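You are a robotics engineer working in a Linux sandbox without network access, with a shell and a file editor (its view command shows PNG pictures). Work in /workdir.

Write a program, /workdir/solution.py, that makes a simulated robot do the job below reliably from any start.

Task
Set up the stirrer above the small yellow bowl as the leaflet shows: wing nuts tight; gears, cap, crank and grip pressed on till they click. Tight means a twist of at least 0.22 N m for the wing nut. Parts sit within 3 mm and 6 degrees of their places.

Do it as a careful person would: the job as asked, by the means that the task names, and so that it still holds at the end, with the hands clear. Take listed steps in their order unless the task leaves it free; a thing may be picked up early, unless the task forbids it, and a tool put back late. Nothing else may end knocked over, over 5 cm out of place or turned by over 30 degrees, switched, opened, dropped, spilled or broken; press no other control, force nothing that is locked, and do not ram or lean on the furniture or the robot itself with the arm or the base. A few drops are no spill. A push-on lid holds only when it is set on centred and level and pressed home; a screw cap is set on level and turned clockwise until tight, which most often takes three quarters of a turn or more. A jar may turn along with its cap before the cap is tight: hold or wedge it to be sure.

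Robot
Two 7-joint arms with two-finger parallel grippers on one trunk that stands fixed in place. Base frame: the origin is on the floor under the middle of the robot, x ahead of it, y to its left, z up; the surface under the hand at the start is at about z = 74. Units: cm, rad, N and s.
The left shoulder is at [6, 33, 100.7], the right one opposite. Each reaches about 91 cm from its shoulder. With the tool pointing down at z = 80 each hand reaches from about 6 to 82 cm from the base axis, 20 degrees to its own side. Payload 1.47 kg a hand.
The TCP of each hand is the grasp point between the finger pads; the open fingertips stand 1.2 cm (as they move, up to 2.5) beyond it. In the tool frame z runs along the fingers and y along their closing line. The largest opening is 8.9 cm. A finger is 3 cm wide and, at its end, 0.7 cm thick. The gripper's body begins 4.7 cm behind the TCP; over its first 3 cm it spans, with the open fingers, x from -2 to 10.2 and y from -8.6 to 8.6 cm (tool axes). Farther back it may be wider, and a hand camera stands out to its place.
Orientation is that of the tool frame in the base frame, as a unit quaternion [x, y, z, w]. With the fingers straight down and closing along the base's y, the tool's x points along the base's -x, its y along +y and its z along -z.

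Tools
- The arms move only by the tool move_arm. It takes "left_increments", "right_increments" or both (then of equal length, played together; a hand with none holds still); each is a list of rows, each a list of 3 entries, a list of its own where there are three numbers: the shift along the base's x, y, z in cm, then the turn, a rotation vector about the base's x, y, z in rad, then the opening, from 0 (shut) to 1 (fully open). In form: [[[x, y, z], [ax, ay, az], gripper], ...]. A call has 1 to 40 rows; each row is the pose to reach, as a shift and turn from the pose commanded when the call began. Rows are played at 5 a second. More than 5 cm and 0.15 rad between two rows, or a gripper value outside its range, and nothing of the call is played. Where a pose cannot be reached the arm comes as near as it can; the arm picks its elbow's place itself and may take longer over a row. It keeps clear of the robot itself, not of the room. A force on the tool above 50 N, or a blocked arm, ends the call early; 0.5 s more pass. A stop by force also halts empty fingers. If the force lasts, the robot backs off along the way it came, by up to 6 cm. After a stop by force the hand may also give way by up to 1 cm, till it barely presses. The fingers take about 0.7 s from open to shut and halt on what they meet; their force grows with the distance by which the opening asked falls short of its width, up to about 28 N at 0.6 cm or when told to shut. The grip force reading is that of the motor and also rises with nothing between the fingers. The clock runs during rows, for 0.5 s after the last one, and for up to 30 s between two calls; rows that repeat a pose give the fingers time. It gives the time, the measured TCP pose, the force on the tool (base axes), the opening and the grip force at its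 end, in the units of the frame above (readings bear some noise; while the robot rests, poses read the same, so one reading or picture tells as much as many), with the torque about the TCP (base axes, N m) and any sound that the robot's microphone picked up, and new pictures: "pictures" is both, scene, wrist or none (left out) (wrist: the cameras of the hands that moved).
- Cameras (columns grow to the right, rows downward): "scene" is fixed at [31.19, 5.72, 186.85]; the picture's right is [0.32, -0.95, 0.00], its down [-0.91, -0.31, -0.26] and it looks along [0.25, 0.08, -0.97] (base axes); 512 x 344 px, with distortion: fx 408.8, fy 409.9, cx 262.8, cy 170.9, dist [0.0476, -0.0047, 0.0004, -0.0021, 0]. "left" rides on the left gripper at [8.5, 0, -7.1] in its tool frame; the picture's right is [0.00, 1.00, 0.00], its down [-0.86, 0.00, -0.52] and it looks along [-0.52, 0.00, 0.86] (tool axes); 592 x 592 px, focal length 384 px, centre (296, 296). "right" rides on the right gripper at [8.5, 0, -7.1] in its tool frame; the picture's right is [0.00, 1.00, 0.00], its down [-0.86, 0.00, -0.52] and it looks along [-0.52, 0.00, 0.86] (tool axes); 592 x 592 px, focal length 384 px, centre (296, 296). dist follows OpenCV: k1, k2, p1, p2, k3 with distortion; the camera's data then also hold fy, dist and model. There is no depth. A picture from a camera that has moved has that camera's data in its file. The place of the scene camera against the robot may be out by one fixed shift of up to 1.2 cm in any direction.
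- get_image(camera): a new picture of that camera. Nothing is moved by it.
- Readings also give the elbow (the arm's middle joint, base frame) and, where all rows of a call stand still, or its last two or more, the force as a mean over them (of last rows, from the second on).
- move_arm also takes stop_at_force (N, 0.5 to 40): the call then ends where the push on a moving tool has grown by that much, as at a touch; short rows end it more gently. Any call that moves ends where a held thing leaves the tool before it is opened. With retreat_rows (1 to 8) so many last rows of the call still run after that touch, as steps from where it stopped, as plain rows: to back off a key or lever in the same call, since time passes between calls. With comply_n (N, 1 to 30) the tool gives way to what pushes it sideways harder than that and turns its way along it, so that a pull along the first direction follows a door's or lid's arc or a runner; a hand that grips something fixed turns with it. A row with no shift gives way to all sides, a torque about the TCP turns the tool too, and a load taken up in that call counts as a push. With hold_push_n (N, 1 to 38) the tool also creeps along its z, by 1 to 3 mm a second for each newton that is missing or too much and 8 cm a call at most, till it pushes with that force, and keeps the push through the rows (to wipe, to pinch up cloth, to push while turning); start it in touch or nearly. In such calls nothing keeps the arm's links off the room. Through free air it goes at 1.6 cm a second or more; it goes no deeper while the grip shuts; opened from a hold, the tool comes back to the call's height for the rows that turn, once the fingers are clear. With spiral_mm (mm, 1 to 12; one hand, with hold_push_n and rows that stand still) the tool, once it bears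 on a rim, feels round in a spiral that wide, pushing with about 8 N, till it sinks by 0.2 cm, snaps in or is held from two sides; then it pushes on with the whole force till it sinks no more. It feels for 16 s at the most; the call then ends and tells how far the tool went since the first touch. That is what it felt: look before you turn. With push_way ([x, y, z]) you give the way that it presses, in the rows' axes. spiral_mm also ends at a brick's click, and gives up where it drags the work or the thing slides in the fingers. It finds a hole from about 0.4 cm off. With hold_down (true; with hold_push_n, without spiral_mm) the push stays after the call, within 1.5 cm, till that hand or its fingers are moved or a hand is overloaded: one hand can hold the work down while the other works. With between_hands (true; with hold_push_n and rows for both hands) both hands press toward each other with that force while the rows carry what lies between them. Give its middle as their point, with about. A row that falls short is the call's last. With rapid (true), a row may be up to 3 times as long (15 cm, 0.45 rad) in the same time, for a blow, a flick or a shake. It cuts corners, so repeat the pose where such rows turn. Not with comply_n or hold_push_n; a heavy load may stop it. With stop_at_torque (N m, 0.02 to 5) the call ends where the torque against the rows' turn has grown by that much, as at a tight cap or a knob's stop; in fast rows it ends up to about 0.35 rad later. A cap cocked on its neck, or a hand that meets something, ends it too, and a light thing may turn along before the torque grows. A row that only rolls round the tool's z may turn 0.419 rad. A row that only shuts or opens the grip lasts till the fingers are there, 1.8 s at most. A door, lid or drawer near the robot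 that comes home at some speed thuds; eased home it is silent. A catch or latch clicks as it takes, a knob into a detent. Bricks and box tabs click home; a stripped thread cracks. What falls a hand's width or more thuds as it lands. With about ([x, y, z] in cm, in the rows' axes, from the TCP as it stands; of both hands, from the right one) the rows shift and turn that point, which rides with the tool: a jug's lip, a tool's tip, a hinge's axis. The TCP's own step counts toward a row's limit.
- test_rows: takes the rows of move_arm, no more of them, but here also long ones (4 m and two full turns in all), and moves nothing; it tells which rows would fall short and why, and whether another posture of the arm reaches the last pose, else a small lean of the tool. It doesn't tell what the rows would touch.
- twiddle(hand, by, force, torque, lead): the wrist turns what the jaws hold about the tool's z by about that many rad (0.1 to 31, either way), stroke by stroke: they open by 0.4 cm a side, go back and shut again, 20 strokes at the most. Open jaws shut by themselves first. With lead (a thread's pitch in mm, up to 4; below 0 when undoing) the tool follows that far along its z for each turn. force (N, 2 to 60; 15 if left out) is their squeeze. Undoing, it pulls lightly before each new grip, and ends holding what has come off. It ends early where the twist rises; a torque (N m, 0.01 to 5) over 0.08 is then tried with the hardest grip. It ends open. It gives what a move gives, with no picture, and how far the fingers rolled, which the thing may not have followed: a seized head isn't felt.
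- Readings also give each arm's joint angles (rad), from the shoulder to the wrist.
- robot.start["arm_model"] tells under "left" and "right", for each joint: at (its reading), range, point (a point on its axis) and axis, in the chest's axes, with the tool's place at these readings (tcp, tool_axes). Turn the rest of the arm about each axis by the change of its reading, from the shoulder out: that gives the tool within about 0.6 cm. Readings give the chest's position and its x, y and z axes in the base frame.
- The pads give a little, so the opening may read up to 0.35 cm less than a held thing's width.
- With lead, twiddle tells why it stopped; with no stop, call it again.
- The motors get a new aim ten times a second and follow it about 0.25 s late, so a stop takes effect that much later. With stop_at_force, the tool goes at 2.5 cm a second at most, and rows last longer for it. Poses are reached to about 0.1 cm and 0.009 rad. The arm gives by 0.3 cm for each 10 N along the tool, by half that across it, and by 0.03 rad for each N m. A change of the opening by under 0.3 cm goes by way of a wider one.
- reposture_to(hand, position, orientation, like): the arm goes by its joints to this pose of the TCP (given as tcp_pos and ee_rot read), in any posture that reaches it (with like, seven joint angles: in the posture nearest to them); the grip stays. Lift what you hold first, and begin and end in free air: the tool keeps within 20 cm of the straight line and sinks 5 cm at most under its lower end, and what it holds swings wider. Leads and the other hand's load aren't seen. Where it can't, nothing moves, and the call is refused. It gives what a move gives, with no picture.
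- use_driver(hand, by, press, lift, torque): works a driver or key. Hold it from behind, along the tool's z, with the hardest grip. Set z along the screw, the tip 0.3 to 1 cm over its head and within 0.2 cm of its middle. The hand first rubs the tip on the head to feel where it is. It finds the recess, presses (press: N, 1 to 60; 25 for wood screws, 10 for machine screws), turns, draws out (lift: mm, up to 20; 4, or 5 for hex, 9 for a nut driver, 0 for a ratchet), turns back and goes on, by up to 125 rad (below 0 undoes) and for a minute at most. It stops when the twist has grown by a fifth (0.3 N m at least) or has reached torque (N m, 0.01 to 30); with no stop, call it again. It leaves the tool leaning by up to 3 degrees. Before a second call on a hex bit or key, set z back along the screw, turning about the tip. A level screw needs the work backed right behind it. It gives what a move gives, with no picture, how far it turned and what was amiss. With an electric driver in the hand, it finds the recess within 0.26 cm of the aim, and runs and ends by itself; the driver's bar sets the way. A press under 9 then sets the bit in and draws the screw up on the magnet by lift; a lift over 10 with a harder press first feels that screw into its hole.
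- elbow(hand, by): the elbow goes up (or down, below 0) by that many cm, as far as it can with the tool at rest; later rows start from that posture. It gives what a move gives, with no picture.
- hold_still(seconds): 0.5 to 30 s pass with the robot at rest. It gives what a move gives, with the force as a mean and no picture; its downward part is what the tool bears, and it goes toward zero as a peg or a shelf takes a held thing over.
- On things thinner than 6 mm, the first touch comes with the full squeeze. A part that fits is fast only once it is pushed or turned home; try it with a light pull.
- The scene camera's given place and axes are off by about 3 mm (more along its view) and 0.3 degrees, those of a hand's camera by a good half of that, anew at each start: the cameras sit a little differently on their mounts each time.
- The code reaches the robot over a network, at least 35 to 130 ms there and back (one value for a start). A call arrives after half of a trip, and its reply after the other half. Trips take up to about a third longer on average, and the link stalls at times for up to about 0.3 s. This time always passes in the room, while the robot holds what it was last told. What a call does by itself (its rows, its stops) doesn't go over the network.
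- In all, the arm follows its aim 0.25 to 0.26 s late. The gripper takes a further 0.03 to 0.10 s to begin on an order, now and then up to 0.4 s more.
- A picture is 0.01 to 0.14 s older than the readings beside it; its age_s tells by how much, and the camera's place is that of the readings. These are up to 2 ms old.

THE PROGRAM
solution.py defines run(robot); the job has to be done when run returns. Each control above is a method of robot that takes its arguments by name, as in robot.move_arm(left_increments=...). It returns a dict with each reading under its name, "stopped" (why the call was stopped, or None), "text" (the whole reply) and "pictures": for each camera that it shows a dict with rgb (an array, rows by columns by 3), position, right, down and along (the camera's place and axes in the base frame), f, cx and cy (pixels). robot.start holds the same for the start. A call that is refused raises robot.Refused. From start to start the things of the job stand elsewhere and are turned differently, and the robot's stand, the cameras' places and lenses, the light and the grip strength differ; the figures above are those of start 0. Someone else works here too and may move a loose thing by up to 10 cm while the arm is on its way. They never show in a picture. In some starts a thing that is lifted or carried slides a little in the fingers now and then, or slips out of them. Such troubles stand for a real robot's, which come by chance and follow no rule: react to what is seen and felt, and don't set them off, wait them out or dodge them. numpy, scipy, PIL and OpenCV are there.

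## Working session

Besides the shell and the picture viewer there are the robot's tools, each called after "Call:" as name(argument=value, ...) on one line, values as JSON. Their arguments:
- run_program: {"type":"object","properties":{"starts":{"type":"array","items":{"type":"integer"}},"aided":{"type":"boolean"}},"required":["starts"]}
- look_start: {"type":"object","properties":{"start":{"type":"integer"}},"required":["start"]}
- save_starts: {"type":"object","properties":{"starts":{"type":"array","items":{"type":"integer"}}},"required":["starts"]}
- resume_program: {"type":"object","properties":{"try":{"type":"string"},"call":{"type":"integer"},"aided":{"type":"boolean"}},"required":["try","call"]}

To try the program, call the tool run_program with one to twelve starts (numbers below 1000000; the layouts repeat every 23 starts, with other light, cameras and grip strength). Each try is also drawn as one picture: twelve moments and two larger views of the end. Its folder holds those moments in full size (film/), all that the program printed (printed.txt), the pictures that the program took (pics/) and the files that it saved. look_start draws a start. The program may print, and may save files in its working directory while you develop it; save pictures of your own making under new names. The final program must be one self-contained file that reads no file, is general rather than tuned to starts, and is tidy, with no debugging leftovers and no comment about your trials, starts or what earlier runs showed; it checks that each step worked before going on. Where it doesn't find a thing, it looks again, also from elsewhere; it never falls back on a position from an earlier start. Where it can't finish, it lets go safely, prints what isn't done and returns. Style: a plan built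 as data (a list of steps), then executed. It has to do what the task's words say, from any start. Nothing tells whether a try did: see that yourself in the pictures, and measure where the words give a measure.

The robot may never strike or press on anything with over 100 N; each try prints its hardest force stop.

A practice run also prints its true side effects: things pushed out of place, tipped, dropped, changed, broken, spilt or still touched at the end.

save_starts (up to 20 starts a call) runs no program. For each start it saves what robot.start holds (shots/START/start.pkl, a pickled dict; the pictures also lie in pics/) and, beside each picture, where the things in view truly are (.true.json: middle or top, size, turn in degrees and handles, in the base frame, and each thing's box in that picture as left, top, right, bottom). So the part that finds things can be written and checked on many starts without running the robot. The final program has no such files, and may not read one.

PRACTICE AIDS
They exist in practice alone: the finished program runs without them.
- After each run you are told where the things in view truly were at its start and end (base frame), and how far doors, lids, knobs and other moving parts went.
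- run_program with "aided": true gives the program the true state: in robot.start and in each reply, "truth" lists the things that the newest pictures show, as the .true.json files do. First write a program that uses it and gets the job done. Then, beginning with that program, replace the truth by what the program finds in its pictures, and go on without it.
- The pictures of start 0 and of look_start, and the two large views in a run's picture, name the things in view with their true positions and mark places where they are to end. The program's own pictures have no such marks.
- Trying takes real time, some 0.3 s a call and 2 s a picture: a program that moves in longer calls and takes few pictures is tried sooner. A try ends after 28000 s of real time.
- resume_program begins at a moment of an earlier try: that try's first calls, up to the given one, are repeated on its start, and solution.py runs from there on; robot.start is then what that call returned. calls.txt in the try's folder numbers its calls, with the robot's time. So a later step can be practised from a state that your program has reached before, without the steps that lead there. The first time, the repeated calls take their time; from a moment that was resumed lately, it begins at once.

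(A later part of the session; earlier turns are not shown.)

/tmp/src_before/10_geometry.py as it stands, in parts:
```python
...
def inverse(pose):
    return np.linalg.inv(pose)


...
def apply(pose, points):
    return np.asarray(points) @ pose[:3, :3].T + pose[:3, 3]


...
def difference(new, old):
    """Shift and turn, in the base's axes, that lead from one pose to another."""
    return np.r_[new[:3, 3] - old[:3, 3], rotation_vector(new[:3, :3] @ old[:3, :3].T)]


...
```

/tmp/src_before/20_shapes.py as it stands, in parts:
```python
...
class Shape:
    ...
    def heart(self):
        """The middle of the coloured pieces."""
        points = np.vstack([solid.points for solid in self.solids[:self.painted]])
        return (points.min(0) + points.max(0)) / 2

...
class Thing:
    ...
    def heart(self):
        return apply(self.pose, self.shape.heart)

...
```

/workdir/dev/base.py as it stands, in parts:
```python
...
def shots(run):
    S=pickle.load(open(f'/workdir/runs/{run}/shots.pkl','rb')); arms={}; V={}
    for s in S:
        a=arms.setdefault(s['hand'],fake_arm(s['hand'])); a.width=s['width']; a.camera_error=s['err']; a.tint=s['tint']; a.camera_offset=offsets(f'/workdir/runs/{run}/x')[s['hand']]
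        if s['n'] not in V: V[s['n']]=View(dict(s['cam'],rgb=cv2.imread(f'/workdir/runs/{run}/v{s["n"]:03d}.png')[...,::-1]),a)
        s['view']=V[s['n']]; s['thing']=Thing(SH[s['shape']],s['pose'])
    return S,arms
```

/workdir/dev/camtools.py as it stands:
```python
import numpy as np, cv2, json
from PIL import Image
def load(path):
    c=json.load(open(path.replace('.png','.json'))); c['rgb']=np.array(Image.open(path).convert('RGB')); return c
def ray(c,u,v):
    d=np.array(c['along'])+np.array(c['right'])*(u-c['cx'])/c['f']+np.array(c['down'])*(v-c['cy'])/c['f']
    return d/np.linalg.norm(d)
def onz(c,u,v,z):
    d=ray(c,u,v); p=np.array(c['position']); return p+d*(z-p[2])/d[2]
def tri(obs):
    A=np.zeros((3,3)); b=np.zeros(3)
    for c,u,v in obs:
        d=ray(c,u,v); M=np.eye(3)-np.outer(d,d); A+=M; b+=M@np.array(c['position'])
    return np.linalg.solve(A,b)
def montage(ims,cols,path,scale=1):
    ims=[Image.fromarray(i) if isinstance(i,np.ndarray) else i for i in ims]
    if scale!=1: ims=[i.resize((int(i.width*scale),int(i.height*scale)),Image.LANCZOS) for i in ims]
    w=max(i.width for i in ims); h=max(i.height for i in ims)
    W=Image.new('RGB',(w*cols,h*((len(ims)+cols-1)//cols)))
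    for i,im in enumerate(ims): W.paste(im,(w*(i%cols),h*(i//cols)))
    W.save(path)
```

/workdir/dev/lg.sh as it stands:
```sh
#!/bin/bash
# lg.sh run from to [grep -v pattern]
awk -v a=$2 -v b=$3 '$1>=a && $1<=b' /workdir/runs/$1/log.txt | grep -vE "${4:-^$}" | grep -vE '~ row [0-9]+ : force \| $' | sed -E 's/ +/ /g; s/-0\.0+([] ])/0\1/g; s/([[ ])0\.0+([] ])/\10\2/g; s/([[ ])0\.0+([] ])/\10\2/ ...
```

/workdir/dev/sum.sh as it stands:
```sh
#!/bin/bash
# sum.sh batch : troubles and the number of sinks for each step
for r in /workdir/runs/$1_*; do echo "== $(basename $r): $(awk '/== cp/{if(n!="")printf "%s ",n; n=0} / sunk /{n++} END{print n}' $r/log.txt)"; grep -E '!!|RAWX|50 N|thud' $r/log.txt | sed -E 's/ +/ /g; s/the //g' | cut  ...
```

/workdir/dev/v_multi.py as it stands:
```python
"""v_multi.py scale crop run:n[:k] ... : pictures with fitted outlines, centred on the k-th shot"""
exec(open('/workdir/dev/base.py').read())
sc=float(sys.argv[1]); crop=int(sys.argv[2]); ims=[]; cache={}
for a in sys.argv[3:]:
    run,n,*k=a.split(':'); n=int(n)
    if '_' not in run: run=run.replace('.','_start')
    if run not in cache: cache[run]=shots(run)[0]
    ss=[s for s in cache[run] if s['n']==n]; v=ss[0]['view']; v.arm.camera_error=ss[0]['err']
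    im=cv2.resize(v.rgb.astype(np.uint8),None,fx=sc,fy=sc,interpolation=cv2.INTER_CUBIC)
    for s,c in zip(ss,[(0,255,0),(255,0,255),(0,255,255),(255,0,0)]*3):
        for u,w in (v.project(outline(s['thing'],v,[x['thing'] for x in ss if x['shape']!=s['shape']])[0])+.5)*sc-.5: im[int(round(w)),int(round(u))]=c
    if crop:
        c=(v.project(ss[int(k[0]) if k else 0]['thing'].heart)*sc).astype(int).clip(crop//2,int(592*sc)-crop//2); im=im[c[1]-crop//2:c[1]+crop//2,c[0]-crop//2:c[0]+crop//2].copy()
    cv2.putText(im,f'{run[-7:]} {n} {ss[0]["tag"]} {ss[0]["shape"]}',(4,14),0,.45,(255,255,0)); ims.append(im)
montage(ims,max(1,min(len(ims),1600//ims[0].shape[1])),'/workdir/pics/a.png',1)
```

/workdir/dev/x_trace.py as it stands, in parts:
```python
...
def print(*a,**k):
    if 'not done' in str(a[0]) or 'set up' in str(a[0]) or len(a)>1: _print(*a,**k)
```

Call:
run_program(starts=[346,347,337,339,343,344,333,330,340,331,332,345], aided=true)

```text
start 346: the program ran to its end; ended at 1115 s after 588 calls; force stops 0; side effects: none; picture: runs/035_start346/film.png
truly, at the start (base frame, cm): stirrer base middle [62.9, 22.0, 81.7], turned -85.0 degrees; small folding bowl middle [44.5, 55.1, 78.1], turned 139.0 degrees; stirrer bridge middle [34.4, 20.9, 74.6], turned -90.0 degrees; red beater middle [71.0, 51.3, 75.7], turned -91.0 degrees; long pillar middle [72.9, -13.4, 78.1], turned -120.0 degrees; rim clamp middle [71.1, -6.2, 74.5], turned -156.0 degrees; short spacer middle [40.3, -23.9, 75.1], turned -117.0 degrees; white beater middle [46.3, 36.7, 75.7], turned 5.0 degrees; long pillar middle [63.0, -26.8, 75.0], turned -178.0 degrees; rim clamp middle [52.6, 1.0, 74.5], turned 70.0 degrees; short spacer middle [41.2, 8.9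, 75.1], turned -166.0 degrees; wing nut middle [46.0, 23.0, 75.1], turned 92.0 degrees; wing nut middle [69.8, 1.5, 75.1], turned -70.0 degrees; beater gear middle [47.3, 15.8, 75.0], turned 97.0 degrees; beater gear middle [41.2, 1.0, 75.0], turned 155.0 degrees; spindle cap middle [34.5, -25.6, 74.7], turned -116.0 degrees
truly, at the end (base frame, cm): stirrer base middle [62.8, 22.1, 81.7], turned -85.0 degrees; small folding bowl middle [62.7, 22.1, 79.5], turned 114.0 degrees; stirrer bridge middle [62.8, 22.1, 87.3], turned -85.0 degrees; red beater middle [63.1, 19.3, 84.9], turned 128.0 degrees; long pillar middle [61.7, 34.9, 79.5], turned -146.0 degrees; white beater middle [62.6, 24.9, 84.4], turned 19.0 degrees; rim clamp middle [61.9, 33.6, 84.0], turned -85.0 degrees; short spacer middle [61.7, 34.9, 85.6], turned -122.0 degrees; wing nut middle [61.7, 34.8, 89.0], turned -25.0 degrees; wing nut middle [63.9, 9.3, 89.0], turned -54.0 degrees; beater gear middle [63.1, 19.3, 90.3], turned 101.0 degrees; beater gear middle [62.6, 24.9, 90.3], turned -127.0 degrees; spindle cap middle [62.6, 24.9, 92.1], turned -69.0 degrees; stirrer crank middle [63.3, 17.0, 93.5], turned -85.0 degrees; crank grip middle [63.5, 14.3, 95.7], turned 80.0 degrees
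the stirrer is set up

start 347: the program ran to its end; ended at 1095 s after 590 calls; force stops 0; side effects: none; picture: runs/035_start347/film.png
truly, at the start (base frame, cm): stirrer base middle [47.8, 17.7, 81.7], turned -97.0 degrees; small folding bowl middle [37.2, 61.1, 78.1], turned 47.0 degrees; stirrer bridge middle [31.9, 20.8, 74.6], turned 94.0 degrees; red beater middle [58.2, 39.0, 83.1], turned 167.0 degrees; long pillar middle [63.7, -8.5, 78.1], turned 84.0 degrees; rim clamp middle [41.7, -21.0, 74.5], turned -132.0 degrees; short spacer middle [45.1, -10.0, 75.1], turned 109.0 degrees; white beater middle [48.1, 39.6, 75.8], turned 94.0 degrees; long pillar middle [37.3, -13.7, 78.1], turned 67.0 degrees; rim clamp middle [49.8, -21.3, 74.5], turned -71.0 degrees; short spacer middle [63.8, 4.8, 75.1], turned -149.0 degrees; wing nut middle [50.3, -3.4, 75.1], turned -108.0 degrees; wing nut middle [31.4, -20.1, 75.1], turned -132.0 degrees; beater gear middle [30.3, -0.9, 75.0], turned -97.0 degrees; beater gear middle [35.2, -32.5, 75.0], turned -12.0 degrees; stirrer crank middle [64.7, -17.2, 75.6], turned -63.0 degrees
truly, at the end (base frame, cm): stirrer base middle [47.6, 17.8, 81.7], turned -98.0 degrees; small folding bowl middle [47.6, 17.9, 79.5], turned -4.0 degrees; stirrer bridge middle [47.7, 17.9, 87.3], turned 82.0 degrees; red beater middle [47.3, 15.1, 84.9], turned 160.0 degrees; long pillar middle [45.9, 5.2, 79.5], turned 151.0 degrees; rim clamp middle [49.2, 29.3, 84.0], turned -99.0 degrees; white beater middle [48.1, 20.7, 84.4], turned -149.0 degrees; long pillar middle [49.3, 30.6, 79.5], turned 118.0 degrees; rim clamp middle [46.1, 6.5, 84.0], turned 82.0 degrees; short spacer middle [49.3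, 30.5, 85.6], turned -119.0 degrees; wing nut middle [49.3, 30.5, 89.0], turned -73.0 degrees; wing nut middle [45.9, 5.2, 89.0], turned -93.0 degrees; beater gear middle [48.1, 20.7, 90.3], turned -85.0 degrees; beater gear middle [47.3, 15.1, 90.3], turned 63.0 degrees; spindle cap middle [48.1, 20.7, 92.1], turned -86.0 degrees; stirrer crank middle [47.1, 12.8, 93.5], turned -95.0 degrees
the stirrer is set up

start 337: the program ran to its end; ended at 1229 s after 673 calls; force stops 0; side effects: none; picture: runs/035_start337/film.png
truly, at the start (base frame, cm): stirrer base middle [54.3, 18.9, 81.7], turned -90.0 degrees; small folding bowl middle [44.2, 59.1, 78.1], turned 159.0 degrees; stirrer bridge middle [38.6, 13.1, 74.6], turned -82.0 degrees; red beater middle [75.6, 42.6, 75.7], turned 100.0 degrees; long pillar middle [29.7, 2.6, 78.1], turned -93.0 degrees; rim clamp middle [78.7, -17.1, 74.5], turned 74.0 degrees; short spacer middle [70.7, 7.5, 75.1], turned -168.0 degrees; white beater middle [74.0, 31.5, 75.7], turned 144.0 degrees; long pillar middle [58.2, -7.2, 78.1], turned -109.0 degrees; rim clamp middle [36.9, -19.9, 74.5], turned 131.0 degrees; short spacer middle [38.4, -13.7, 75.1], turned -58.0 degrees; wing nut middle [68.9, 1.0, 75.1], turned 14.0 degrees; wing nut middle [76.3, -9.5, 75.1], turned 150.0 degrees; beater gear middle [44.4, -31.0, 75.0], turned -121.0 degrees; beater gear middle [49.5, -2.1, 75.0], turned 157.0 degrees; spindle cap middle [45.5, -21.0, 74.7], turned 106.0 degrees
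truly, at the end (base frame, cm): stirrer base middle [54.2, 19.0, 81.7], turned -90.0 degrees; small folding bowl middle [54.4, 18.9, 79.5], turned 116.0 degrees; stirrer bridge middle [54.2, 18.9, 87.3], turned 90.0 degrees; wing nut middle [54.1, 31.8, 89.0], turned -33.0 degrees; wing nut middle [54.3, 6.2, 89.0], turned 80.0 degrees; beater gear middle [54.1, 16.1, 90.3], turned 135.0 degrees; beater gear middle [54.2, 21.7, 90.3], turned -143.0 degrees; spindle cap middle [54.2, 21.7, 92.1], turned 146.0 degrees; stirrer crank middle [54.1, 13.8, 93.5], turned -92.0 degrees
the stirrer is set up

start 339: the program ran to its end; ended at 1071 s after 576 calls; force stops 0; side effects: none; picture: runs/035_start339/film.png
truly, at the start (base frame, cm): stirrer base middle [54.7, 21.9, 81.7], turned 87.0 degrees; small folding bowl middle [45.8, 51.7, 78.1], turned -1.0 degrees; stirrer bridge middle [36.6, 23.5, 74.6], turned -92.0 degrees; red beater middle [69.5, 23.5, 75.8], turned -179.0 degrees; long pillar middle [70.1, 8.1, 78.1], turned 75.0 degrees; rim clamp middle [78.0, -11.0, 74.5], turned 138.0 degrees; short spacer middle [65.9, 13.1, 75.1], turned 169.0 degrees; white beater middle [63.9, 66.6, 75.6], turned 164.0 degrees; long pillar middle [71.5, -12.6, 75.0], turned -60.0 degrees; rim clamp middle [53.7, -22.7, 74.5], turned 88.0 degrees; short spacer middle [34.8, -24.7, 75.1], turned -144.0 degrees; wing nut middle [34.0, -12.6, 75.1], turned -18.0 degrees; wing nut middle [58.7, -31.6, 75.1], turned -23.0 degrees; beater gear middle [41.5, -2.2, 75.0], turned -98.0 degrees; beater gear middle [43.9, -14.7, 75.0], turned -31.0 degrees; spindle cap middle [34.1, -3.9, 74.7], turned -178.0 degrees
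truly, at the end (base frame, cm): stirrer base middle [54.8, 21.8, 81.7], turned 87.0 degrees; small folding bowl middle [54.7, 21.8, 79.5], turned -21.0 degrees; stirrer bridge middle [54.7, 21.8, 87.3], turned -93.0 degrees; red beater middle [54.6, 18.9, 84.9], turned -155.0 degrees; long pillar middle [55.4, 34.6, 79.5], turned 168.0 degrees; rim clamp middle [54.1, 10.4, 84.0], turned 88.0 degrees; short spacer middle [55.4, 34.7, 85.6], turned -150.0 degrees; white beater middle [54.9, 24.5, 84.4], turned -178.0 degrees; long pillar middle [54.2, 9.1, 79.5], turned -127.0 degrees; rim clamp middle [55.4, 33.3, 84.0], turned -93.0 degrees; wing nut middle [55.4, 34.6, 89.0], turned -35.0 degrees; wing nut middle [54.1, 9.1, 89.0], turned 19.0 degrees; beater gear middle [54.6, 18.9, 90.3], turned -114.0 degrees; beater gear middle [54.9, 24.5, 90.3], turned -22.0 degrees; spindle cap middle [54.9, 24.5, 92.1], turned -135.0 degrees; stirrer crank middle [54.4, 16.6, 93.5], turned -95.0 degrees
the stirrer is set up

start 343: the program ran to its end; ended at 1469 s after 801 calls; force stops 0; side effects: none; picture: runs/035_start343/film.png
truly, at the start (base frame, cm): stirrer base middle [50.0, 20.0, 81.7], turned -90.0 degrees; small folding bowl middle [41.7, 50.9, 78.1], turned 81.0 degrees; stirrer bridge middle [34.0, 20.0, 74.6], turned -90.0 degrees; red beater middle [60.6, 57.8, 75.7], turned 14.0 degrees; long pillar middle [45.7, -20.7, 78.1], turned 166.0 degrees; rim clamp middle [44.9, -5.7, 74.5], turned -93.0 degrees; short spacer middle [72.5, -12.0, 75.1], turned 47.0 degrees; white beater middle [35.9, 34.3, 76.3], turned 120.0 degrees; long pillar middle [49.1, -13.2, 78.1], turned -64.0 degrees; rim clamp middle [30.9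, -20.3, 74.5], turned -157.0 degrees; short spacer middle [62.2, 13.2, 75.1], turned 136.0 degrees; wing nut middle [27.7, -5.9, 75.1], turned -85.0 degrees; wing nut middle [65.5, -2.4, 75.1], turned 165.0 degrees; beater gear middle [34.9, -6.8, 75.0], turned 22.0 degrees; beater gear middle [46.2, -27.8, 75.0], turned 39.0 degrees; spindle cap middle [51.0, -7.7, 74.7], turned -94.0 degrees
truly, at the end (base frame, cm): stirrer base middle [49.9, 20.1, 81.7], turned -90.0 degrees; small folding bowl middle [49.9, 20.0, 79.5], turned 22.0 degrees; stirrer bridge middle [49.9, 20.1, 87.3], turned -90.0 degrees; red beater middle [49.8, 17.3, 84.9], turned -123.0 degrees; long pillar middle [49.9, 7.2, 79.5], turned 115.0 degrees; rim clamp middle [49.9, 8.5, 84.0], turned 89.0 degrees; white beater middle [49.9, 22.8, 84.4], turned -121.0 degrees; long pillar middle [49.9, 32.8, 79.5], turned 27.0 degrees; rim clamp middle [49.9, 31.5, 84.0], turned -90.0 degrees; wing nut middle [49.9, 32.9, 89.0], turned -58.0 degrees; wing nut middle [49.9, 7.3, 89.0], turned 120.0 degrees; beater gear middle [49.9, 22.8, 90.3], turned 92.0 degrees; beater gear middle [49.8, 17.3, 90.3], turned 142.0 degrees; spindle cap middle [49.9, 22.8, 92.1], turned -85.0 degrees; stirrer crank middle [49.8, 14.9, 93.5], turned -90.0 degrees; crank grip middle [49.8, 12.3, 95.7], turned 142.0 degrees
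the stirrer is set up

start 344: the program ran to its end; ended at 1169 s after 627 calls; force stops 0; side effects: none; picture: runs/035_start344/film.png
truly, at the start (base frame, cm): stirrer base middle [60.0, 10.0, 81.7], turned -90.0 degrees; small folding bowl middle [46.1, 45.2, 78.1], turned -57.0 degrees; stirrer bridge middle [46.1, 8.9, 74.6], turned -84.0 degrees; red beater middle [75.8, 31.6, 75.7], turned 6.0 degrees; long pillar middle [75.3, 10.9, 78.1], turned 134.0 degrees; rim clamp middle [54.8, -22.5, 74.5], turned -9.0 degrees; short spacer middle [54.9, -11.1, 75.1], turned 74.0 degrees; white beater middle [77.1, 41.9, 75.8], turned 23.0 degrees; long pillar middle [59.5, -13.2, 78.1], turned 34.0 degrees; rim clamp middle [60.8, -32.6, 74.5], turned 101.0 degrees; short spacer middle [39.0, -1.6, 75.1], turned 59.0 degrees; wing nut middle [73.9, -13.8, 75.1], turned 155.0 degrees; wing nut middle [49.4, -28.4, 75.1], turned -148.0 degrees; beater gear middle [45.7, -18.1, 75.0], turned -43.0 degrees; beater gear middle [40.5, -37.6, 75.0], turned 34.0 degrees; spindle cap middle [36.7, -10.5, 74.7], turned -37.0 degrees
truly, at the end (base frame, cm): stirrer base middle [60.0, 10.0, 81.7], turned -90.0 degrees; small folding bowl middle [59.9, 10.0, 79.5], turned -58.0 degrees; stirrer bridge middle [60.0, 10.0, 87.3], turned -90.0 degrees; red beater middle [60.1, 7.2, 84.9], turned -74.0 degrees; long pillar middle [60.1, -2.8, 79.5], turned 135.0 degrees; rim clamp middle [60.1, -1.4, 84.0], turned 90.0 degrees; wing nut middle [60.0, -2.8, 89.0], turned -175.0 degrees; wing nut middle [60.0, 22.8, 89.0], turned 147.0 degrees; beater gear middle [60.0, 12.7, 90.3], turned -50.0 degrees; beater gear middle [60.1, 7.2, 90.3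], turned -45.0 degrees; spindle cap middle [60.0, 12.7, 92.1], turned 7.0 degrees; stirrer crank middle [60.1, 4.9, 93.5], turned -89.0 degrees; crank grip middle [60.1, 2.2, 95.7], turned 167.0 degrees
the stirrer is set up

start 333: the program ran to its end; ended at 1223 s after 633 calls; force stops 0; side effects: none; picture: runs/035_start333/film.png
truly, at the start (base frame, cm): stirrer base middle [50.0, 15.0, 81.7], turned -90.0 degrees; small folding bowl middle [39.4, 50.0, 78.1], turned 109.0 degrees; stirrer bridge middle [34.6, 16.5, 74.6], turned -90.0 degrees; red beater middle [65.5, 38.2, 75.8], turned -44.0 degrees; long pillar middle [45.4, -14.8, 78.1], turned 150.0 degrees; rim clamp middle [28.5, 3.1, 74.5], turned 88.0 degrees; short spacer middle [40.1, 12.6, 75.1], turned -5.0 degrees; white beater middle [67.0, 42.8, 75.6], turned 139.0 degrees; long pillar middle [43.5, -21.1, 78.1], turned 17.0 degrees; rim clamp middle [45.7, -37.9, 74.5], turned -168.0 degrees; short spacer middle [64.8, -3.5, 75.1], turned 169.0 degrees; wing nut middle [33.7, -23.7, 75.1], turned 179.0 degrees; wing nut middle [45.8, -4.9, 75.1], turned -83.0 degrees; beater gear middle [35.7, -8.2, 75.0], turned -17.0 degrees; beater gear middle [45.5, -30.2, 75.0], turned -124.0 degrees; spindle cap middle [65.6, -22.7, 74.7], turned 3.0 degrees
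truly, at the end (base frame, cm): stirrer base middle [49.9, 15.0, 81.7], turned -90.0 degrees; small folding bowl middle [49.9, 15.1, 79.5], turned 93.0 degrees; stirrer bridge middle [49.9, 15.1, 87.3], turned -90.0 degrees; red beater middle [49.9, 12.3, 84.9], turned 5.0 degrees; long pillar middle [50.0, 27.8, 79.5], turned 118.0 degrees; rim clamp middle [50.0, 26.6, 84.0], turned -91.0 degrees; white beater middle [49.9, 17.9, 84.4], turned 50.0 degrees; rim clamp middle [49.9, 3.5, 84.0], turned 89.0 degrees; wing nut middle [50.0, 27.8, 89.0], turned -92.0 degrees; wing nut middle [49.9, 2.2, 89.0], turned -67.0 degrees; beater gear middle [49.9, 17.9, 90.3], turned 50.0 degrees; beater gear middle [49.9, 12.3, 90.3], turned -41.0 degrees; spindle cap middle [49.9, 17.9, 92.1], turned 143.0 degrees; stirrer crank middle [50.1, 10.0, 93.5], turned -86.0 degrees
the stirrer is set up

start 330: the program ran to its end; ended at 1157 s after 601 calls; force stops 0; side effects: none; picture: runs/035_start330/film.png
truly, at the start (base frame, cm): stirrer base middle [44.7, 14.3, 81.7], turned -90.0 degrees; small folding bowl middle [33.2, 48.8, 78.1], turned -95.0 degrees; stirrer bridge middle [28.3, 18.8, 74.6], turned -107.0 degrees; red beater middle [60.8, 49.7, 75.7], turned -38.0 degrees; long pillar middle [67.0, -15.1, 78.1], turned 174.0 degrees; rim clamp middle [46.1, -14.3, 74.5], turned -7.0 degrees; short spacer middle [58.1, 1.4, 75.1], turned -173.0 degrees; white beater middle [61.0, 55.7, 75.8], turned -49.0 degrees; long pillar middle [58.1, -22.4, 78.1], turned -167.0 degrees; rim clamp middle [43.8, -24.2, 74.5], turned 102.0 degrees; short spacer middle [25.2, 0.9, 75.1], turned -8.0 degrees; wing nut middle [29.0, -24.9,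 75.1], turned 68.0 degrees; wing nut middle [43.4, -33.5, 75.1], turned 120.0 degrees; beater gear middle [36.3, -24.6, 75.0], turned -104.0 degrees; beater gear middle [29.6, -14.9, 75.0], turned -97.0 degrees; spindle cap middle [60.1, -11.0, 74.7], turned -62.0 degrees
truly, at the end (base frame, cm): stirrer base middle [44.6, 14.2, 81.7], turned -90.0 degrees; small folding bowl middle [44.6, 14.3, 79.5], turned -121.0 degrees; stirrer bridge middle [44.6, 14.3, 87.3], turned -91.0 degrees; red beater middle [44.5, 11.5, 84.9], turned -119.0 degrees; long pillar middle [44.7, 27.1, 79.5], turned 144.0 degrees; rim clamp middle [44.6, 25.8, 84.0], turned -90.0 degrees; white beater middle [44.7, 17.1, 84.4], turned -147.0 degrees; long pillar middle [44.6, 1.4, 79.5], turned -96.0 degrees; rim clamp middle [44.6, 2.7, 84.0], turned 89.0 degrees; wing nut middle [44.7, 27.0, 89.0], turned -34.0 degrees; wing nut middle [44.6, 1.4, 89.0], turned -179.0 degrees; beater gear middle [44.5, 11.5, 90.3], turned -73.0 degrees; beater gear middle [44.7, 17.1, 90.3], turned -54.0 degrees; spindle cap middle [44.7, 17.1, 92.1], turned -36.0 degrees; stirrer crank middle [44.6, 9.2, 93.5], turned -89.0 degrees; crank grip middle [44.6, 6.5, 95.7], turned -96.0 degrees
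the stirrer is set up

start 340: the program ran to its end; ended at 1520 s after 869 calls; force stops 0; side effects: none; picture: runs/035_start340/film.png
truly, at the start (base frame, cm): stirrer base middle [64.1, 23.6, 81.7], turned 90.0 degrees; small folding bowl middle [45.5, 56.4, 78.1], turned -113.0 degrees; stirrer bridge middle [42.2, 25.6, 74.6], turned -97.0 degrees; long pillar middle [57.5, -7.6, 78.1], turned 139.0 degrees; rim clamp middle [51.6, -1.2, 74.5], turned -121.0 degrees; short spacer middle [42.1, -6.7, 75.1], turned -26.0 degrees; white beater middle [73.6, 45.8, 75.7], turned -2.0 degrees; long pillar middle [47.6, -14.9, 78.1], turned -96.0 degrees; rim clamp middle [41.7, 4.4, 74.5], turned 65.0 degrees; short spacer middle [50.3, 10.8, 75.1], turned 43.0 degrees; wing nut middle [74.1, -4.1, 75.1], turned 103.0 degrees; wing nut middle [56.9, -13.2, 75.1], turned -154.0 degrees; beater gear middle [44.2, -26.6, 75.0], turned -72.0 degrees; beater gear middle [57.1, -20.9, 75.0], turned 1.0 degrees; spindle cap middle [79.2, -14.9, 74.7], turned -146.0 degrees; stirrer crank middle [67.0, -11.8, 76.3], turned -150.0 degrees
truly, at the end (base frame, cm): stirrer base middle [64.1, 23.6, 81.7], turned 90.0 degrees; small folding bowl middle [64.0, 23.6, 79.5], turned -109.0 degrees; stirrer bridge middle [64.1, 23.7, 87.3], turned -90.0 degrees; red beater middle [64.1, 20.9, 84.9], turned -150.0 degrees; long pillar middle [64.1, 36.4, 79.5], turned -112.0 degrees; rim clamp middle [64.1, 12.1, 84.0], turned 89.0 degrees; white beater middle [64.0, 26.4, 84.4], turned 42.0 degrees; long pillar middle [64.0, 10.8, 79.5], turned -167.0 degrees; rim clamp middle [64.0, 35.1, 84.0], turned -91.0 degrees; short spacer middle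 [64.1, 10.9, 85.6], turned 56.0 degrees; wing nut middle [64.0, 10.8, 89.0], turned 144.0 degrees; wing nut middle [64.1, 36.4, 89.0], turned 153.0 degrees; beater gear middle [64.1, 20.9, 90.3], turned -13.0 degrees; beater gear middle [64.0, 26.4, 90.3], turned -34.0 degrees; spindle cap middle [64.0, 26.4, 92.1], turned -113.0 degrees; stirrer crank middle [64.1, 18.5, 93.5], turned -89.0 degrees
the stirrer is set up

start 331: the program ran to its end; ended at 1266 s after 660 calls; force stops 0; side effects: none; picture: runs/035_start331/film.png
truly, at the start (base frame, cm): stirrer base middle [57.8, 15.7, 81.7], turned 97.0 degrees; small folding bowl middle [45.5, 51.6, 78.1], turned 44.0 degrees; stirrer bridge middle [74.8, 18.1, 74.6], turned -89.0 degrees; red beater middle [82.9, 47.7, 75.7], turned -161.0 degrees; long pillar middle [49.9, -28.0, 78.1], turned -145.0 degrees; rim clamp middle [55.5, -7.5, 74.5], turned -179.0 degrees; short spacer middle [46.2, -14.1, 75.1], turned -32.0 degrees; white beater middle [67.1, 55.5, 75.8], turned 70.0 degrees; long pillar middle [61.4, -16.5, 78.1], turned 93.0 degrees; rim clamp middle [44.2, 11.3, 74.5], turned 98.0 degrees; short spacer middle [43.5, 4.1, 75.1], turned 54.0 degrees; wing nut middle [49.9, -34.6, 75.1], turned 135.0 degrees; wing nut middle [48.3, -5.6, 75.1], turned -170.0 degrees; beater gear middle [74.1, -15.0, 75.0], turned -23.0 degrees; beater gear middle [40.3, -16.7, 75.0], turned -180.0 degrees; spindle cap middle [39.5, -6.5, 74.7], turned 150.0 degrees
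truly, at the end (base frame, cm): stirrer base middle [57.9, 15.7, 81.7], turned 96.0 degrees; small folding bowl middle [57.9, 15.7, 79.5], turned -27.0 degrees; stirrer bridge middle [57.8, 15.6, 87.3], turned -84.0 degrees; long pillar middle [56.5, 28.4, 79.5], turned 59.0 degrees; wing nut middle [59.2, 2.9, 89.0], turned -174.0 degrees; wing nut middle [56.5, 28.4, 89.0], turned 152.0 degrees; beater gear middle [58.1, 12.9, 90.3], turned -5.0 degrees; beater gear middle [57.5, 18.3, 90.3], turned -173.0 degrees; spindle cap middle [57.5, 18.3, 92.1], turned -171.0 degrees; stirrer crank middle [58.3, 10.5, 93.5], turned -84.0 degrees
the stirrer is set up

start 332: the program ran to its end; ended at 1076 s after 568 calls; force stops 0; side effects: none; picture: runs/035_start332/film.png
truly, at the start (base frame, cm): stirrer base middle [50.3, 17.1, 81.7], turned -86.0 degrees; small folding bowl middle [41.3, 53.2, 78.1], turned 92.0 degrees; stirrer bridge middle [36.3, 17.9, 74.6], turned -89.0 degrees; red beater middle [30.0, 37.8, 75.7], turned -19.0 degrees; long pillar middle [30.7, -22.4, 78.1], turned -166.0 degrees; rim clamp middle [27.8, -4.9, 74.5], turned 78.0 degrees; short spacer middle [49.7, -14.7, 75.1], turned -85.0 degrees; white beater middle [64.0, 52.5, 75.7], turned -149.0 degrees; long pillar middle [74.3, -16.6, 78.1], turned -145.0 degrees; rim clamp middle [43.9, -2.2, 74.5], turned 155.0 degrees; short spacer middle [42.4, -28.1, 75.1], turned -36.0 degrees; wing nut middle [37.1, -31.9, 75.1], turned 151.0 degrees; wing nut middle [44.9, -9.2, 75.1], turned 147.0 degrees; beater gear middle [30.4, -13.9, 75.0], turned 131.0 degrees; beater gear middle [49.0, -32.8, 75.0], turned 84.0 degrees; spindle cap middle [50.5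, -4.7, 74.7], turned -23.0 degrees
truly, at the end (base frame, cm): stirrer base middle [50.3, 17.2, 81.7], turned -86.0 degrees; small folding bowl middle [50.3, 17.4, 79.5], turned 80.0 degrees; stirrer bridge middle [50.3, 17.1, 87.3], turned -86.0 degrees; red beater middle [50.5, 14.4, 84.9], turned 12.0 degrees; long pillar middle [49.3, 30.0, 79.5], turned 159.0 degrees; rim clamp middle [51.3, 5.6, 84.0], turned 92.0 degrees; white beater middle [50.1, 19.9, 84.4], turned -91.0 degrees; long pillar middle [51.3, 4.4, 79.5], turned -92.0 degrees; rim clamp middle [49.5, 28.7, 84.0], turned -86.0 degrees; wing nut middle [51.3, 4.4, 89.0], turned -179.0 degrees; wing nut middle [49.3, 29.9, 89.0], turned 131.0 degrees; beater gear middle [50.1, 19.9, 90.3], turned -114.0 degrees; beater gear middle [50.5, 14.4, 90.3], turned 118.0 degrees; spindle cap middle [50.1, 19.9, 92.1], turned 32.0 degrees; stirrer crank middle [50.7, 12.0, 93.5], turned -86.0 degrees; crank grip middle [50.9, 9.4, 95.7], turned -7.0 degrees
the stirrer is set up

start 345: the program ran to its end; ended at 1322 s after 729 calls; force stops 0; side effects: none; picture: runs/035_start345/film.png
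truly, at the start (base frame, cm): stirrer base middle [66.4, 17.7, 81.7], turned -88.0 degrees; small folding bowl middle [53.0, 51.7, 78.1], turned 80.0 degrees; stirrer bridge middle [52.3, 15.0, 74.6], turned 94.0 degrees; red beater middle [74.4, 59.7, 75.7], turned -103.0 degrees; long pillar middle [59.3, -10.5, 78.1], turned -44.0 degrees; rim clamp middle [44.9, -22.7, 74.5], turned -117.0 degrees; short spacer middle [50.5, -18.4, 75.1], turned 61.0 degrees; white beater middle [82.8, 48.3, 75.7], turned 130.0 degrees; long pillar middle [78.4, -7.3, 78.1], turned -162.0 degrees; rim clamp middle [73.0, -34.3, 74.5], turned 87.0 degrees; short spacer middle [51.4, -13.6, 75.1], turned 2.0 degrees; wing nut middle [61.7, -25.8, 75.1], turned 17.0 degrees; wing nut middle [68.1, -12.7, 75.1], turned 38.0 degrees; beater gear middle [44.0, -12.7, 75.0], turned -99.0 degrees; beater gear middle [48.1, -36.1, 75.0], turned -137.0 degrees; spindle cap middle [63.2, -4.5, 74.7], turned 31.0 degrees
truly, at the end (base frame, cm): stirrer base middle [66.2, 17.7, 81.7], turned -88.0 degrees; small folding bowl middle [66.4, 17.7, 79.5], turned -127.0 degrees; stirrer bridge middle [66.2, 17.7, 87.3], turned 92.0 degrees; red beater middle [66.3, 15.0, 84.9], turned -165.0 degrees; short spacer middle [66.7, 4.9, 85.6], turned 83.0 degrees; long pillar middle [66.7, 4.9, 79.5], turned -119.0 degrees; rim clamp middle [66.6, 6.1, 84.0], turned 92.0 degrees; wing nut middle [66.7, 4.9, 89.0], turned 127.0 degrees
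the stirrer is set up
```

```bash
cd /workdir; dev/sum.sh 035; for r in runs/035_*; do echo -n "${r: -3} "; grep -E ' T crank grip' $r/log.txt | tail -1 | sed -E 's/ +/ /g'; done
```

```text
== 035_start330: 2 17 3 3 3 5 3 10 1 1 2 2 3 7 2 8 3
 334 !! fingers missed spacer;
== 035_start331: 2 3 9 6 4 3 3 26 1 1 2 2 3 3 6 4 3
 941 !! red beater slipped out;
== 035_start332: 2 4 3 18 3 7 3 8 1 1 2 2 3 6 2 3 3
== 035_start333: 2 3 6 3 3 3 6 9 7 1 2 2 3 3 2 3 5
 433 !! wing nut slipped out; 799 !! fingers missed white beater; 1048 !! gear slipped out;
== 035_start337: 2 8 6 6 8 7 7 9 1 7 2 2 3 4 6 3 6
== 035_start339: 2 7 13 5 7 7 3 11 4 1 2 2 4 3 2 6 4
 270 !! fingers missed rim clamp;
== 035_start340: 2 8 6 13 8 57 5 13 1 5 2 2 3 7 6 3 4
 299 ~ row 11 : held thing left tool | heard: thud; 299 !! spacer slipped out; 414 !! left spacer does not go on; 1148 ~ row 11 : held thing left tool | heard: thud; 1148 !! cap slipped out; 1376 !! place is out of reach; 1510 !! crank was askew;
== 035_start343: 2 7 3 26 11 3 5 9 5 1 2 2 3 4 6 3 3
 85 !! fingers missed white beater; 112 !! white beater slipped out; 173 !! fingers missed bowl; 575 !! left wing nut has moved in fingers; 916 !! white beater is not where it was; 1046 !! gear slipped out;
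== 035_start344: 2 4 5 3 4 3 14 9 1 1 2 2 6 3 6 3 3
== 035_start345: 16 4 17 4 7 4 3 9 5 1 2 2 3 3 5 3 3
 148 !! grip is not where it was; 222 !! bowl is not home; 1007 !! red beater slipped out;
== 035_start346: 2 3 4 3 4 11 3 9 1 1 2 2 3 3 7 3 3
 276 !! fingers missed rim clamp; 838 !! red beater slipped out;
== 035_start347: 2 4 3 4 9 3 9 9 1 1 2 2 3 4 2 4 3
 139 !! pillar slipped out; 770 !! fingers missed white beater;
330 331 332 333 337 339 340 343 344 345 346 347 
```

```bash
cd /workdir; dev/lg.sh 035_start340 280 470 'carrier|stirrer ' | awk '/sunk/{n++; if(n%6!=1) next} {print}' | cut -c1-120 | head -70
```

```text
280 sunk rim clamp d[.05 .02 .07][.2 .1 .1] w 2.59 F[-.7 -.6 -.4]
286 T rim clamp [64.2, 12.1, 84.0] 89.0 0
286 mounted rim clamp d[-.01 -.20 .13][.5 -.1 -.8] edge .82 col .73 #20
286 == cp05 call 173 left spacer
286 route .1 spacer left True hold 0 cost .04 steep 0 open 4.2 at [42.1 -6.7 74.0]
289 hover spacer d[.18 -.03 0][0 0 0] edge .76 col .86 #21
294 closed spacer w 2.19 F[-.1 0 .1]
294 anchor spacer d[.10 .17 0][0 0 0] edge .45 col .85 #22
299 ~ row 11 : the held thing left the tool | heard: thud
299 !! the spacer slipped out
305 search 20 
305 route .1 spacer left True hold 0 cost .06 steep 0 open 4.2 at [52.6 3.3 74.0]
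310 hover spacer d[.11 .17 0][0 0 0] edge .73 col .81 #23
317 closed spacer w 2.21 F[0 0 .1]
317 anchor spacer d[-.26 -.09 0][0 0 0] edge .35 col .73 #24
323 T short spacer [64.4, 36.4, 95.3] 29.0 1
323 held spacer d[.03 0 .02][0 0 0] edge .37 col .92 #25
326 above spacer d[.03 -.01 .02][0 0 .2] w 2.21 F[.1 .7 -.2]
336 sunk spacer d[-.01 -.12 1.61][0 .1 0] w 2.21 F[-1.1 0 1.8]
348 sunk spacer d[-.01 -.06 1.59][-.1 0 0] w 2.21 F[.4 0 .2]
360 sunk spacer d[.08 -.06 1.58][-.1 .1 0] w 2.21 F[.7 .4 1.2]
366 way 1.7 3.0 3.0
371 T short spacer [64.4, 36.7, 95.3] 58.0 2
371 held spacer d[.01 .01 .01][0 0 0] edge .39 col .89 #26
375 above spacer d[.02 -.05 -.01][-.1 -.1 .3] w 2.21 F[.8 .1 -.2]
382 sunk spacer d[-.01 -.07 1.58][.1 0 -.1] w 2.21 F[.8 .7 0]
394 sunk spacer d[-.01 .01 1.57][-.1 0 -.1] w 2.21 F[.6 0 .1]
406 sunk spacer d[.08 .03 1.56][.1 -.3 -.1] w 2.21 F[-.5 0 -.3]
414 !! the left spacer does not go on
419 T short spacer [50.2, 57.1, 79.8] 43.0 4
419 held spacer d[.20 .19 .28][-2.6 2.6 0] edge .75 col .67 #27
423 down spacer d[.13 .03 .20][0 -.2 0] w 2.21 F[1.0 1.1 -.3]
426 route .1 spacer left True hold 0 cost .01 steep 0 open 4.2 at [50.0 57.0 74.0]
428 hover spacer d[.06 -.04 0][0 0 0] edge .73 col .77 #28
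434 closed spacer w 2.11 F[.1 .2 .2]
434 anchor spacer d[-.11 .03 0][0 0 0] edge .44 col .83 #29
440 T short spacer [64.2, 36.5, 95.1] -5.0 0
440 held spacer d[.03 .01 0][0 0 0] edge .45 col .96 #30
443 above spacer d[0 .01 .12][.2 .1 -.1] w 2.10 F[1.0 .1 0]
449 sunk spacer d[-.04 .02 1.64][.2 -.3 .4] w 2.10 F[0 -.7 0]
461 sunk spacer d[.07 -.01 1.42][0 .1 -.1] w 2.03 F[-.3 .5 .1]
```

```bash
cd /workdir; dev/lg.sh 035_start340 1290 1530 'carrier|stirrer |lean| T [^sc]| T small| T sp' | cut -c1-120 | head -70; dev/lg.sh 035_start345 170 260 'carrier|stirrer ' | cut -c1-120 | head -40
```

```text
1305 held cap d[.13 -.01 .13][-.8 -3.8 .4] edge .64 col .77 #80
1308 down cap d[.05 0 .14][0 -.1 -.1] w 1.55 F[-.4 .3 -.4]
1317 search 20 
1317 route .1 cap left True hold 0 cost .04 steep 0 open 3.6 at [49.5 59.9 74.0]
1319 hover cap d[.05 -.02 0][0 0 0] edge .74 col .77 #81
1326 closed cap w 1.60 F[-.1 0 .2]
1326 anchor cap d[-.07 .07 0][0 0 0] edge .40 col .70 #82
1332 held cap d[.02 .02 0][0 0 0] edge .45 col .82 #83
1338 above cap d[-.05 -.07 .01][-.1 -.2 -.3] w 1.60 F[.1 .3 .5]
1340 sunk cap d[.04 -.03 .35][.1 .2 .3] w 1.60 F[-.4 -.1 1.2]
1343 sunk cap d[.01 0 .37][.3 0 .1] w 1.60 F[.5 -.2 1.6]
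1346 sunk cap d[-.04 0 .34][-.2 .2 .1] w 1.60 F[.6 -.2 .5]
1348 sunk cap d[-.01 -.01 .35][.1 -.3 .1] w 1.60 F[.6 .9 1.0]
1351 sunk cap d[.01 .04 .03][-.1 .4 .1] w 1.60 F[-.3 .2 .5]
1353 sunk cap d[0 -.01 .66][0 -.1 0] w 1.60 F[0 .1 1.3]
1354 ~ | heard: snap
1354 pressed 10 cap d[-.14 .03 -.02][-.2 0 .1] w 1.60 F[-3.2 .7 8.4]
1358 mounted cap d[-.07 .05 .06][-.2 -.1 0] edge .72 col .64 #84
1362 == cp15 call 784 crank
1362 route crank left False hold 5 cost 2.08 steep .48 open 8.9 at [69.8 -10.7 75.3]
1367 hover crank d[.30 -.10 0][0 0 -1.7] edge .56 col .89 #86
1374 closed crank w 6.95 F[-.6 0 .3]
1374 anchor crank d[-.34 -.09 .01][.4 0 -.8] edge .39 col .76 #87
1376 !! the place is out of reach
1387 held crank d[.01 -.03 .07][.8 0 -.6] edge .40 col .76 #88
1391 down crank d[-.05 .11 .39][.2 -.3 .3] w 6.95 F[-.4 0 -1.4]
1394 route .5 crank left True hold 1 cost .28 steep .22 open 4.2 at [47.3 60.2 74.4]
1400 hover crank d[-.03 .11 0][0 0 1.9] edge .71 col .90 #89
1405 closed crank w 2.20 F[0 0 0]
1405 anchor crank d[-.05 .22 0][-.2 .1 -.4] edge .52 col .63 #90
1412 held crank d[-.01 -.03 .07][0 0 .1] edge .46 col .88 #91
1416 above crank d[-.06 -.06 .04][.1 .1 .1] w 2.20 F[.3 -.2 .3]
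1418 sunk crank d[-.06 .02 .02][-.1 -.2 -.4] w 2.20 F[1.1 1.1 -.5]
1420 sunk crank d[-.02 .06 .10][-.1 0 .2] w 2.20 F[.8 -.8 -.2]
1422 ~ row 5 : force | heard: snap
1422 sunk crank d[.03 .04 .78][.1 .1 -.1] w 2.20 F[.7 .9 .5]
1426 mounted crank d[-.02 0 .26][-.6 .5 .7] edge .75 col .88 #92
1429 turned crank d[-.01 .03 0][-.1 0 1.0] edge .68 col .91 #93
1429 == cp16 call 825 grip
1429 route .1 grip left True hold 0 cost .09 steep 0 open 4.5 at [50.1 23.0 74.0]
1435 hover grip d[.12 .11 0][0 0 0] edge .74 col .75 #94
1443 closed grip w 2.44 F[-.2 -.1 .3]
1443 anchor grip d[0 0 0][0 0 0] edge 0 col 0 #95
1444 way .8 3.0 3.0
1452 held grip d[.08 .04 -.07][-2.6 -10.8 -.1] edge .37 col .87 #96
1452 turned crank d[.04 .19 .01][0 0 -.6] edge .70 col .85 #96
1459 above grip d[0 -.06 -.04][-.2 .1 -.2] w 2.44 F[.3 -.8 -.2]
1461 sunk grip d[.07 .01 .16][.3 -.1 -.2] w 2.44 F[-.1 0 .4]
1464 sunk grip d[-.14 .01 .21][0 -.2 .3] w 2.44 F[-.3 -.6 -.4]
1466 sunk grip d[.10 -.06 .14][.1 .3 -.1] w 2.44 F[.2 -2.1 2.0]
1468 sunk grip d[.08 -.06 .91][-.2 -.4 0] w 2.44 F[.4 -1.3 1.0]
1470 pressed 10 grip d[.24 -.32 0][-.1 -.2 -.2] w 2.44 F[-.2 -2.7 6.6]
1472 ~ | heard: snap
1472 pressed 14 grip d[.28 -.40 -.22][-.1 -.4 -.3] w 2.44 F[-.3 -4.2 11.6]
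1475 ~ | left hand out of reach, approached as far as the arm can: row 4 (row 4: the arm is stretched; short by 1.0 cm a
1476 ~ | left hand out of reach, approached as far as the arm can: row 1 (row 1: the arm is stretched; short by 1.2 cm a
1476 turned crank d[-.07 .03 .01][-.1 .1 6.2] edge .71 col .75 #97
1476 mounted grip d[.15 -.07 .22][-.9 -.9 0] edge .75 col .85 #97
1481 turned crank d[-.07 -.18 0][0 .1 .8] edge .67 col .79 #98
1486 turned crank d[0 .14 0][-.1 0 -.6] edge .78 col .79 #99
1486 turned crank d[-.01 -.02 0][-.1 0 .2] edge .78 col .78 #99
1486 askew 7.2
1492 turned crank d[-.05 -.22 0][0 0 .5] edge .72 col .65 #100
1492 turned crank d[.06 .03 0][-.1 0 -.5] edge .73 col .65 #100
1492 askew 7.2
1510 !! the crank was askew
1515 turned crank d[.04 .17 0][-.1 0 .1] edge .78 col .77 #101
1515 turned crank d[-.02 -.02 0][-.1 0 .3] edge .77 col .77 #101
1515 askew .3
173 T small folding bowl [66.8, 17.8, 85.0] -143.0 1
173 held bowl d[.04 -.06 -.12][-.5 -.4 0] edge .46 #10
176 above bowl d[-.11 .02 -.13][0 .1 .2] w 1.04 F[.7 -.9 -1.4]
178 sunk bowl d[0 .08 -.04][0 .1 .2] w 1.04 F[.4 -.1 -2.7]
180 sunk bowl d[-.04 0 .42][0 -.2 .1] w 1.04 F[-.3 .1 .7]
183 sunk bowl d[-.06 -.03 .46][.2 -.3 .1] w 1.04 F[-1.6 -.6 -.5]
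186 sunk bowl d[-.02 0 .41][.1 0 .3] w 1.04 F[-1.2 -1.1 -1.4]
188 sunk bowl d[.10 .01 .43][.1 -.3 0] w 1.04 F[-.2 -.3 0]
191 sunk bowl d[.11 -.01 .45][.3 -.1 0] w 1.04 F[.1 0 -.1]
194 sunk bowl d[.07 -.07 .42][0 -.1 .3] w 1.04 F[-.1 .7 .7]
196 sunk bowl d[-.04 -.01 .48][-.2 0 0] w 1.04 F[-2.7 -1.8 -1.4]
199 sunk bowl d[-.04 -.04 .48][.3 -.1 0] w 1.04 F[-3.0 -1.9 -.6]
202 sunk bowl d[.17 -.05 .42][.2 -.5 0] w 1.04 F[.5 0 -.4]
205 sunk bowl d[.04 .03 .44][-.1 -.5 0] w 1.04 F[.3 .5 .2]
207 sunk bowl d[.06 0 .45][.1 -.6 0] w 1.04 F[-.6 .4 .9]
210 sunk bowl d[.05 -.01 .44][0 0 0] w 1.04 F[.4 .4 0]
212 sunk bowl d[.05 -.03 .40][.2 -.7 .1] w 1.04 F[-.7 1.1 .4]
216 T small folding bowl [66.5, 17.8, 79.6] -143.0 1
216 mounted bowl d[.12 .30 .12][1.1 -.4 0] edge .59 #11
218 mounted bowl d[.05 .27 .07][1.2 .2 0] edge .77 #12
222 mounted bowl d[.10 .27 .09][1.1 -.2 0] edge .78 #13
222 !! the bowl is not home
222 route 3.1 bowl right True hold 1 cost 1.57 steep .62 open 3.2 at [66.5 18.0 75.5]
231 hover bowl d[-.05 -.06 0][0 0 0] edge .68 #14
239 closed bowl w 1.24 F[-.1 -.1 -.2]
239 T small folding bowl [66.4, 17.9, 79.6] -142.0 0
239 anchor bowl d[-.07 0 .13][-.6 .1 -.7] edge .72 #15
244 T small folding bowl [66.6, 17.8, 85.5] -127.0 1
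244 held bowl d[-.04 0 .01][0 0 0] edge .72 #16
248 above bowl d[-.01 -.06 -.06][.1 .2 .1] w 1.24 F[-.1 -.2 -1.9]
250 sunk bowl d[.04 .05 -.04][.1 -.2 .1] w 1.24 F[.2 -.6 -2.5]
252 sunk bowl d[.08 .08 .13][.1 -.3 .2] w 1.24 F[1.1 .5 .4]
257 T small folding bowl [66.6, 17.7, 79.5] -127.0 0
257 mounted bowl d[-.34 .54 -.01][1.4 .3 0] edge .48 #17
259 mounted bowl d[.18 .03 -.08][-.2 -.3 0] edge .77 #18
259 == cp01 call 134 left pillar
259 route .3 pillar left True hold 0 cost .22 steep 0 open 4.2 at [59.4 -10.5 74.0]
```

```bash
cd /workdir; export OMP_NUM_THREADS=1; cat > /tmp/a.py <<'E'
exec(open('/workdir/dev/base.py').read())
S,A=shots('035_start340')
for s in S:
    if s['n'] in (23,24,25,26,29,30): print(s['tag'],s['n'],s['shape'],s['thing'].heart.round(2),'in tool',apply(inverse(s['tool']),s['thing'].heart).round(2),[p[:3,3].round(2) for n,p in s['things'] if n=='base'], (difference(s['err'],np.eye(4))*[1,1,1,57,57,57]).round(2))
E
python /tmp/a.py; python dev/v_multi.py 2 400 035.340:23 035.340:24 035.340:25 035.340:29 035.340:30 035.340:95 035.340:96 035.340:87
```

```text
hover 23 spacer [52.7   3.47 75.1 ] in tool [ 0.28 -0.09 10.71] [array([64.29, 23.74, 74.04])] [ 0.07  0.14 -0.02 -0.03  0.25  0.05]
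anchor 24 spacer [52.41  3.41 75.1 ] in tool [-0.31 -0.1   1.68] [array([64.29, 23.74, 74.04])] [ 0.07  0.14 -0.02 -0.03  0.25  0.05]
held 25 spacer [64.26 36.44 95.2 ] in tool [-0.29 -0.08  1.66] [array([64.29, 23.74, 74.04])] [ 0.07  0.14 -0.02 -0.03  0.25  0.05]
carrier 25 tips base [64.2  23.8  88.71] in tool [-6.66 10.91  8.04] [array([64.2 , 23.84, 74.04])] [ 0.07  0.14 -0.02 -0.03  0.25  0.05]
held 26 spacer [64.23 36.65 95.19] in tool [-0.28 -0.08  1.65] [array([64.2 , 23.94, 74.04])] [ 0.07  0.14 -0.02 -0.03  0.25  0.05]
carrier 26 tips base [64.17 23.83 88.71] in tool [-11.4    6.35   8.07] [array([64.17, 23.88, 74.04])] [ 0.07  0.14 -0.02 -0.03  0.25  0.05]
anchor 29 spacer [49.99 56.91 75.11] in tool [-0.16 -0.08  1.7 ] [array([64.17, 23.97, 74.04])] [ 0.07  0.14 -0.02 -0.03  0.25  0.05]
held 30 spacer [64.18 36.64 95.06] in tool [-0.14 -0.1   1.7 ] [array([64.17, 23.97, 74.04])] [ 0.07  0.14 -0.02 -0.03  0.25  0.05]
carrier 30 tips base [64.18 23.61 88.71] in tool [ 6.33 11.31  7.86] [array([64.18, 23.66, 74.04])] [ 0.07  0.14 -0.02 -0.03  0.25  0.05]
```

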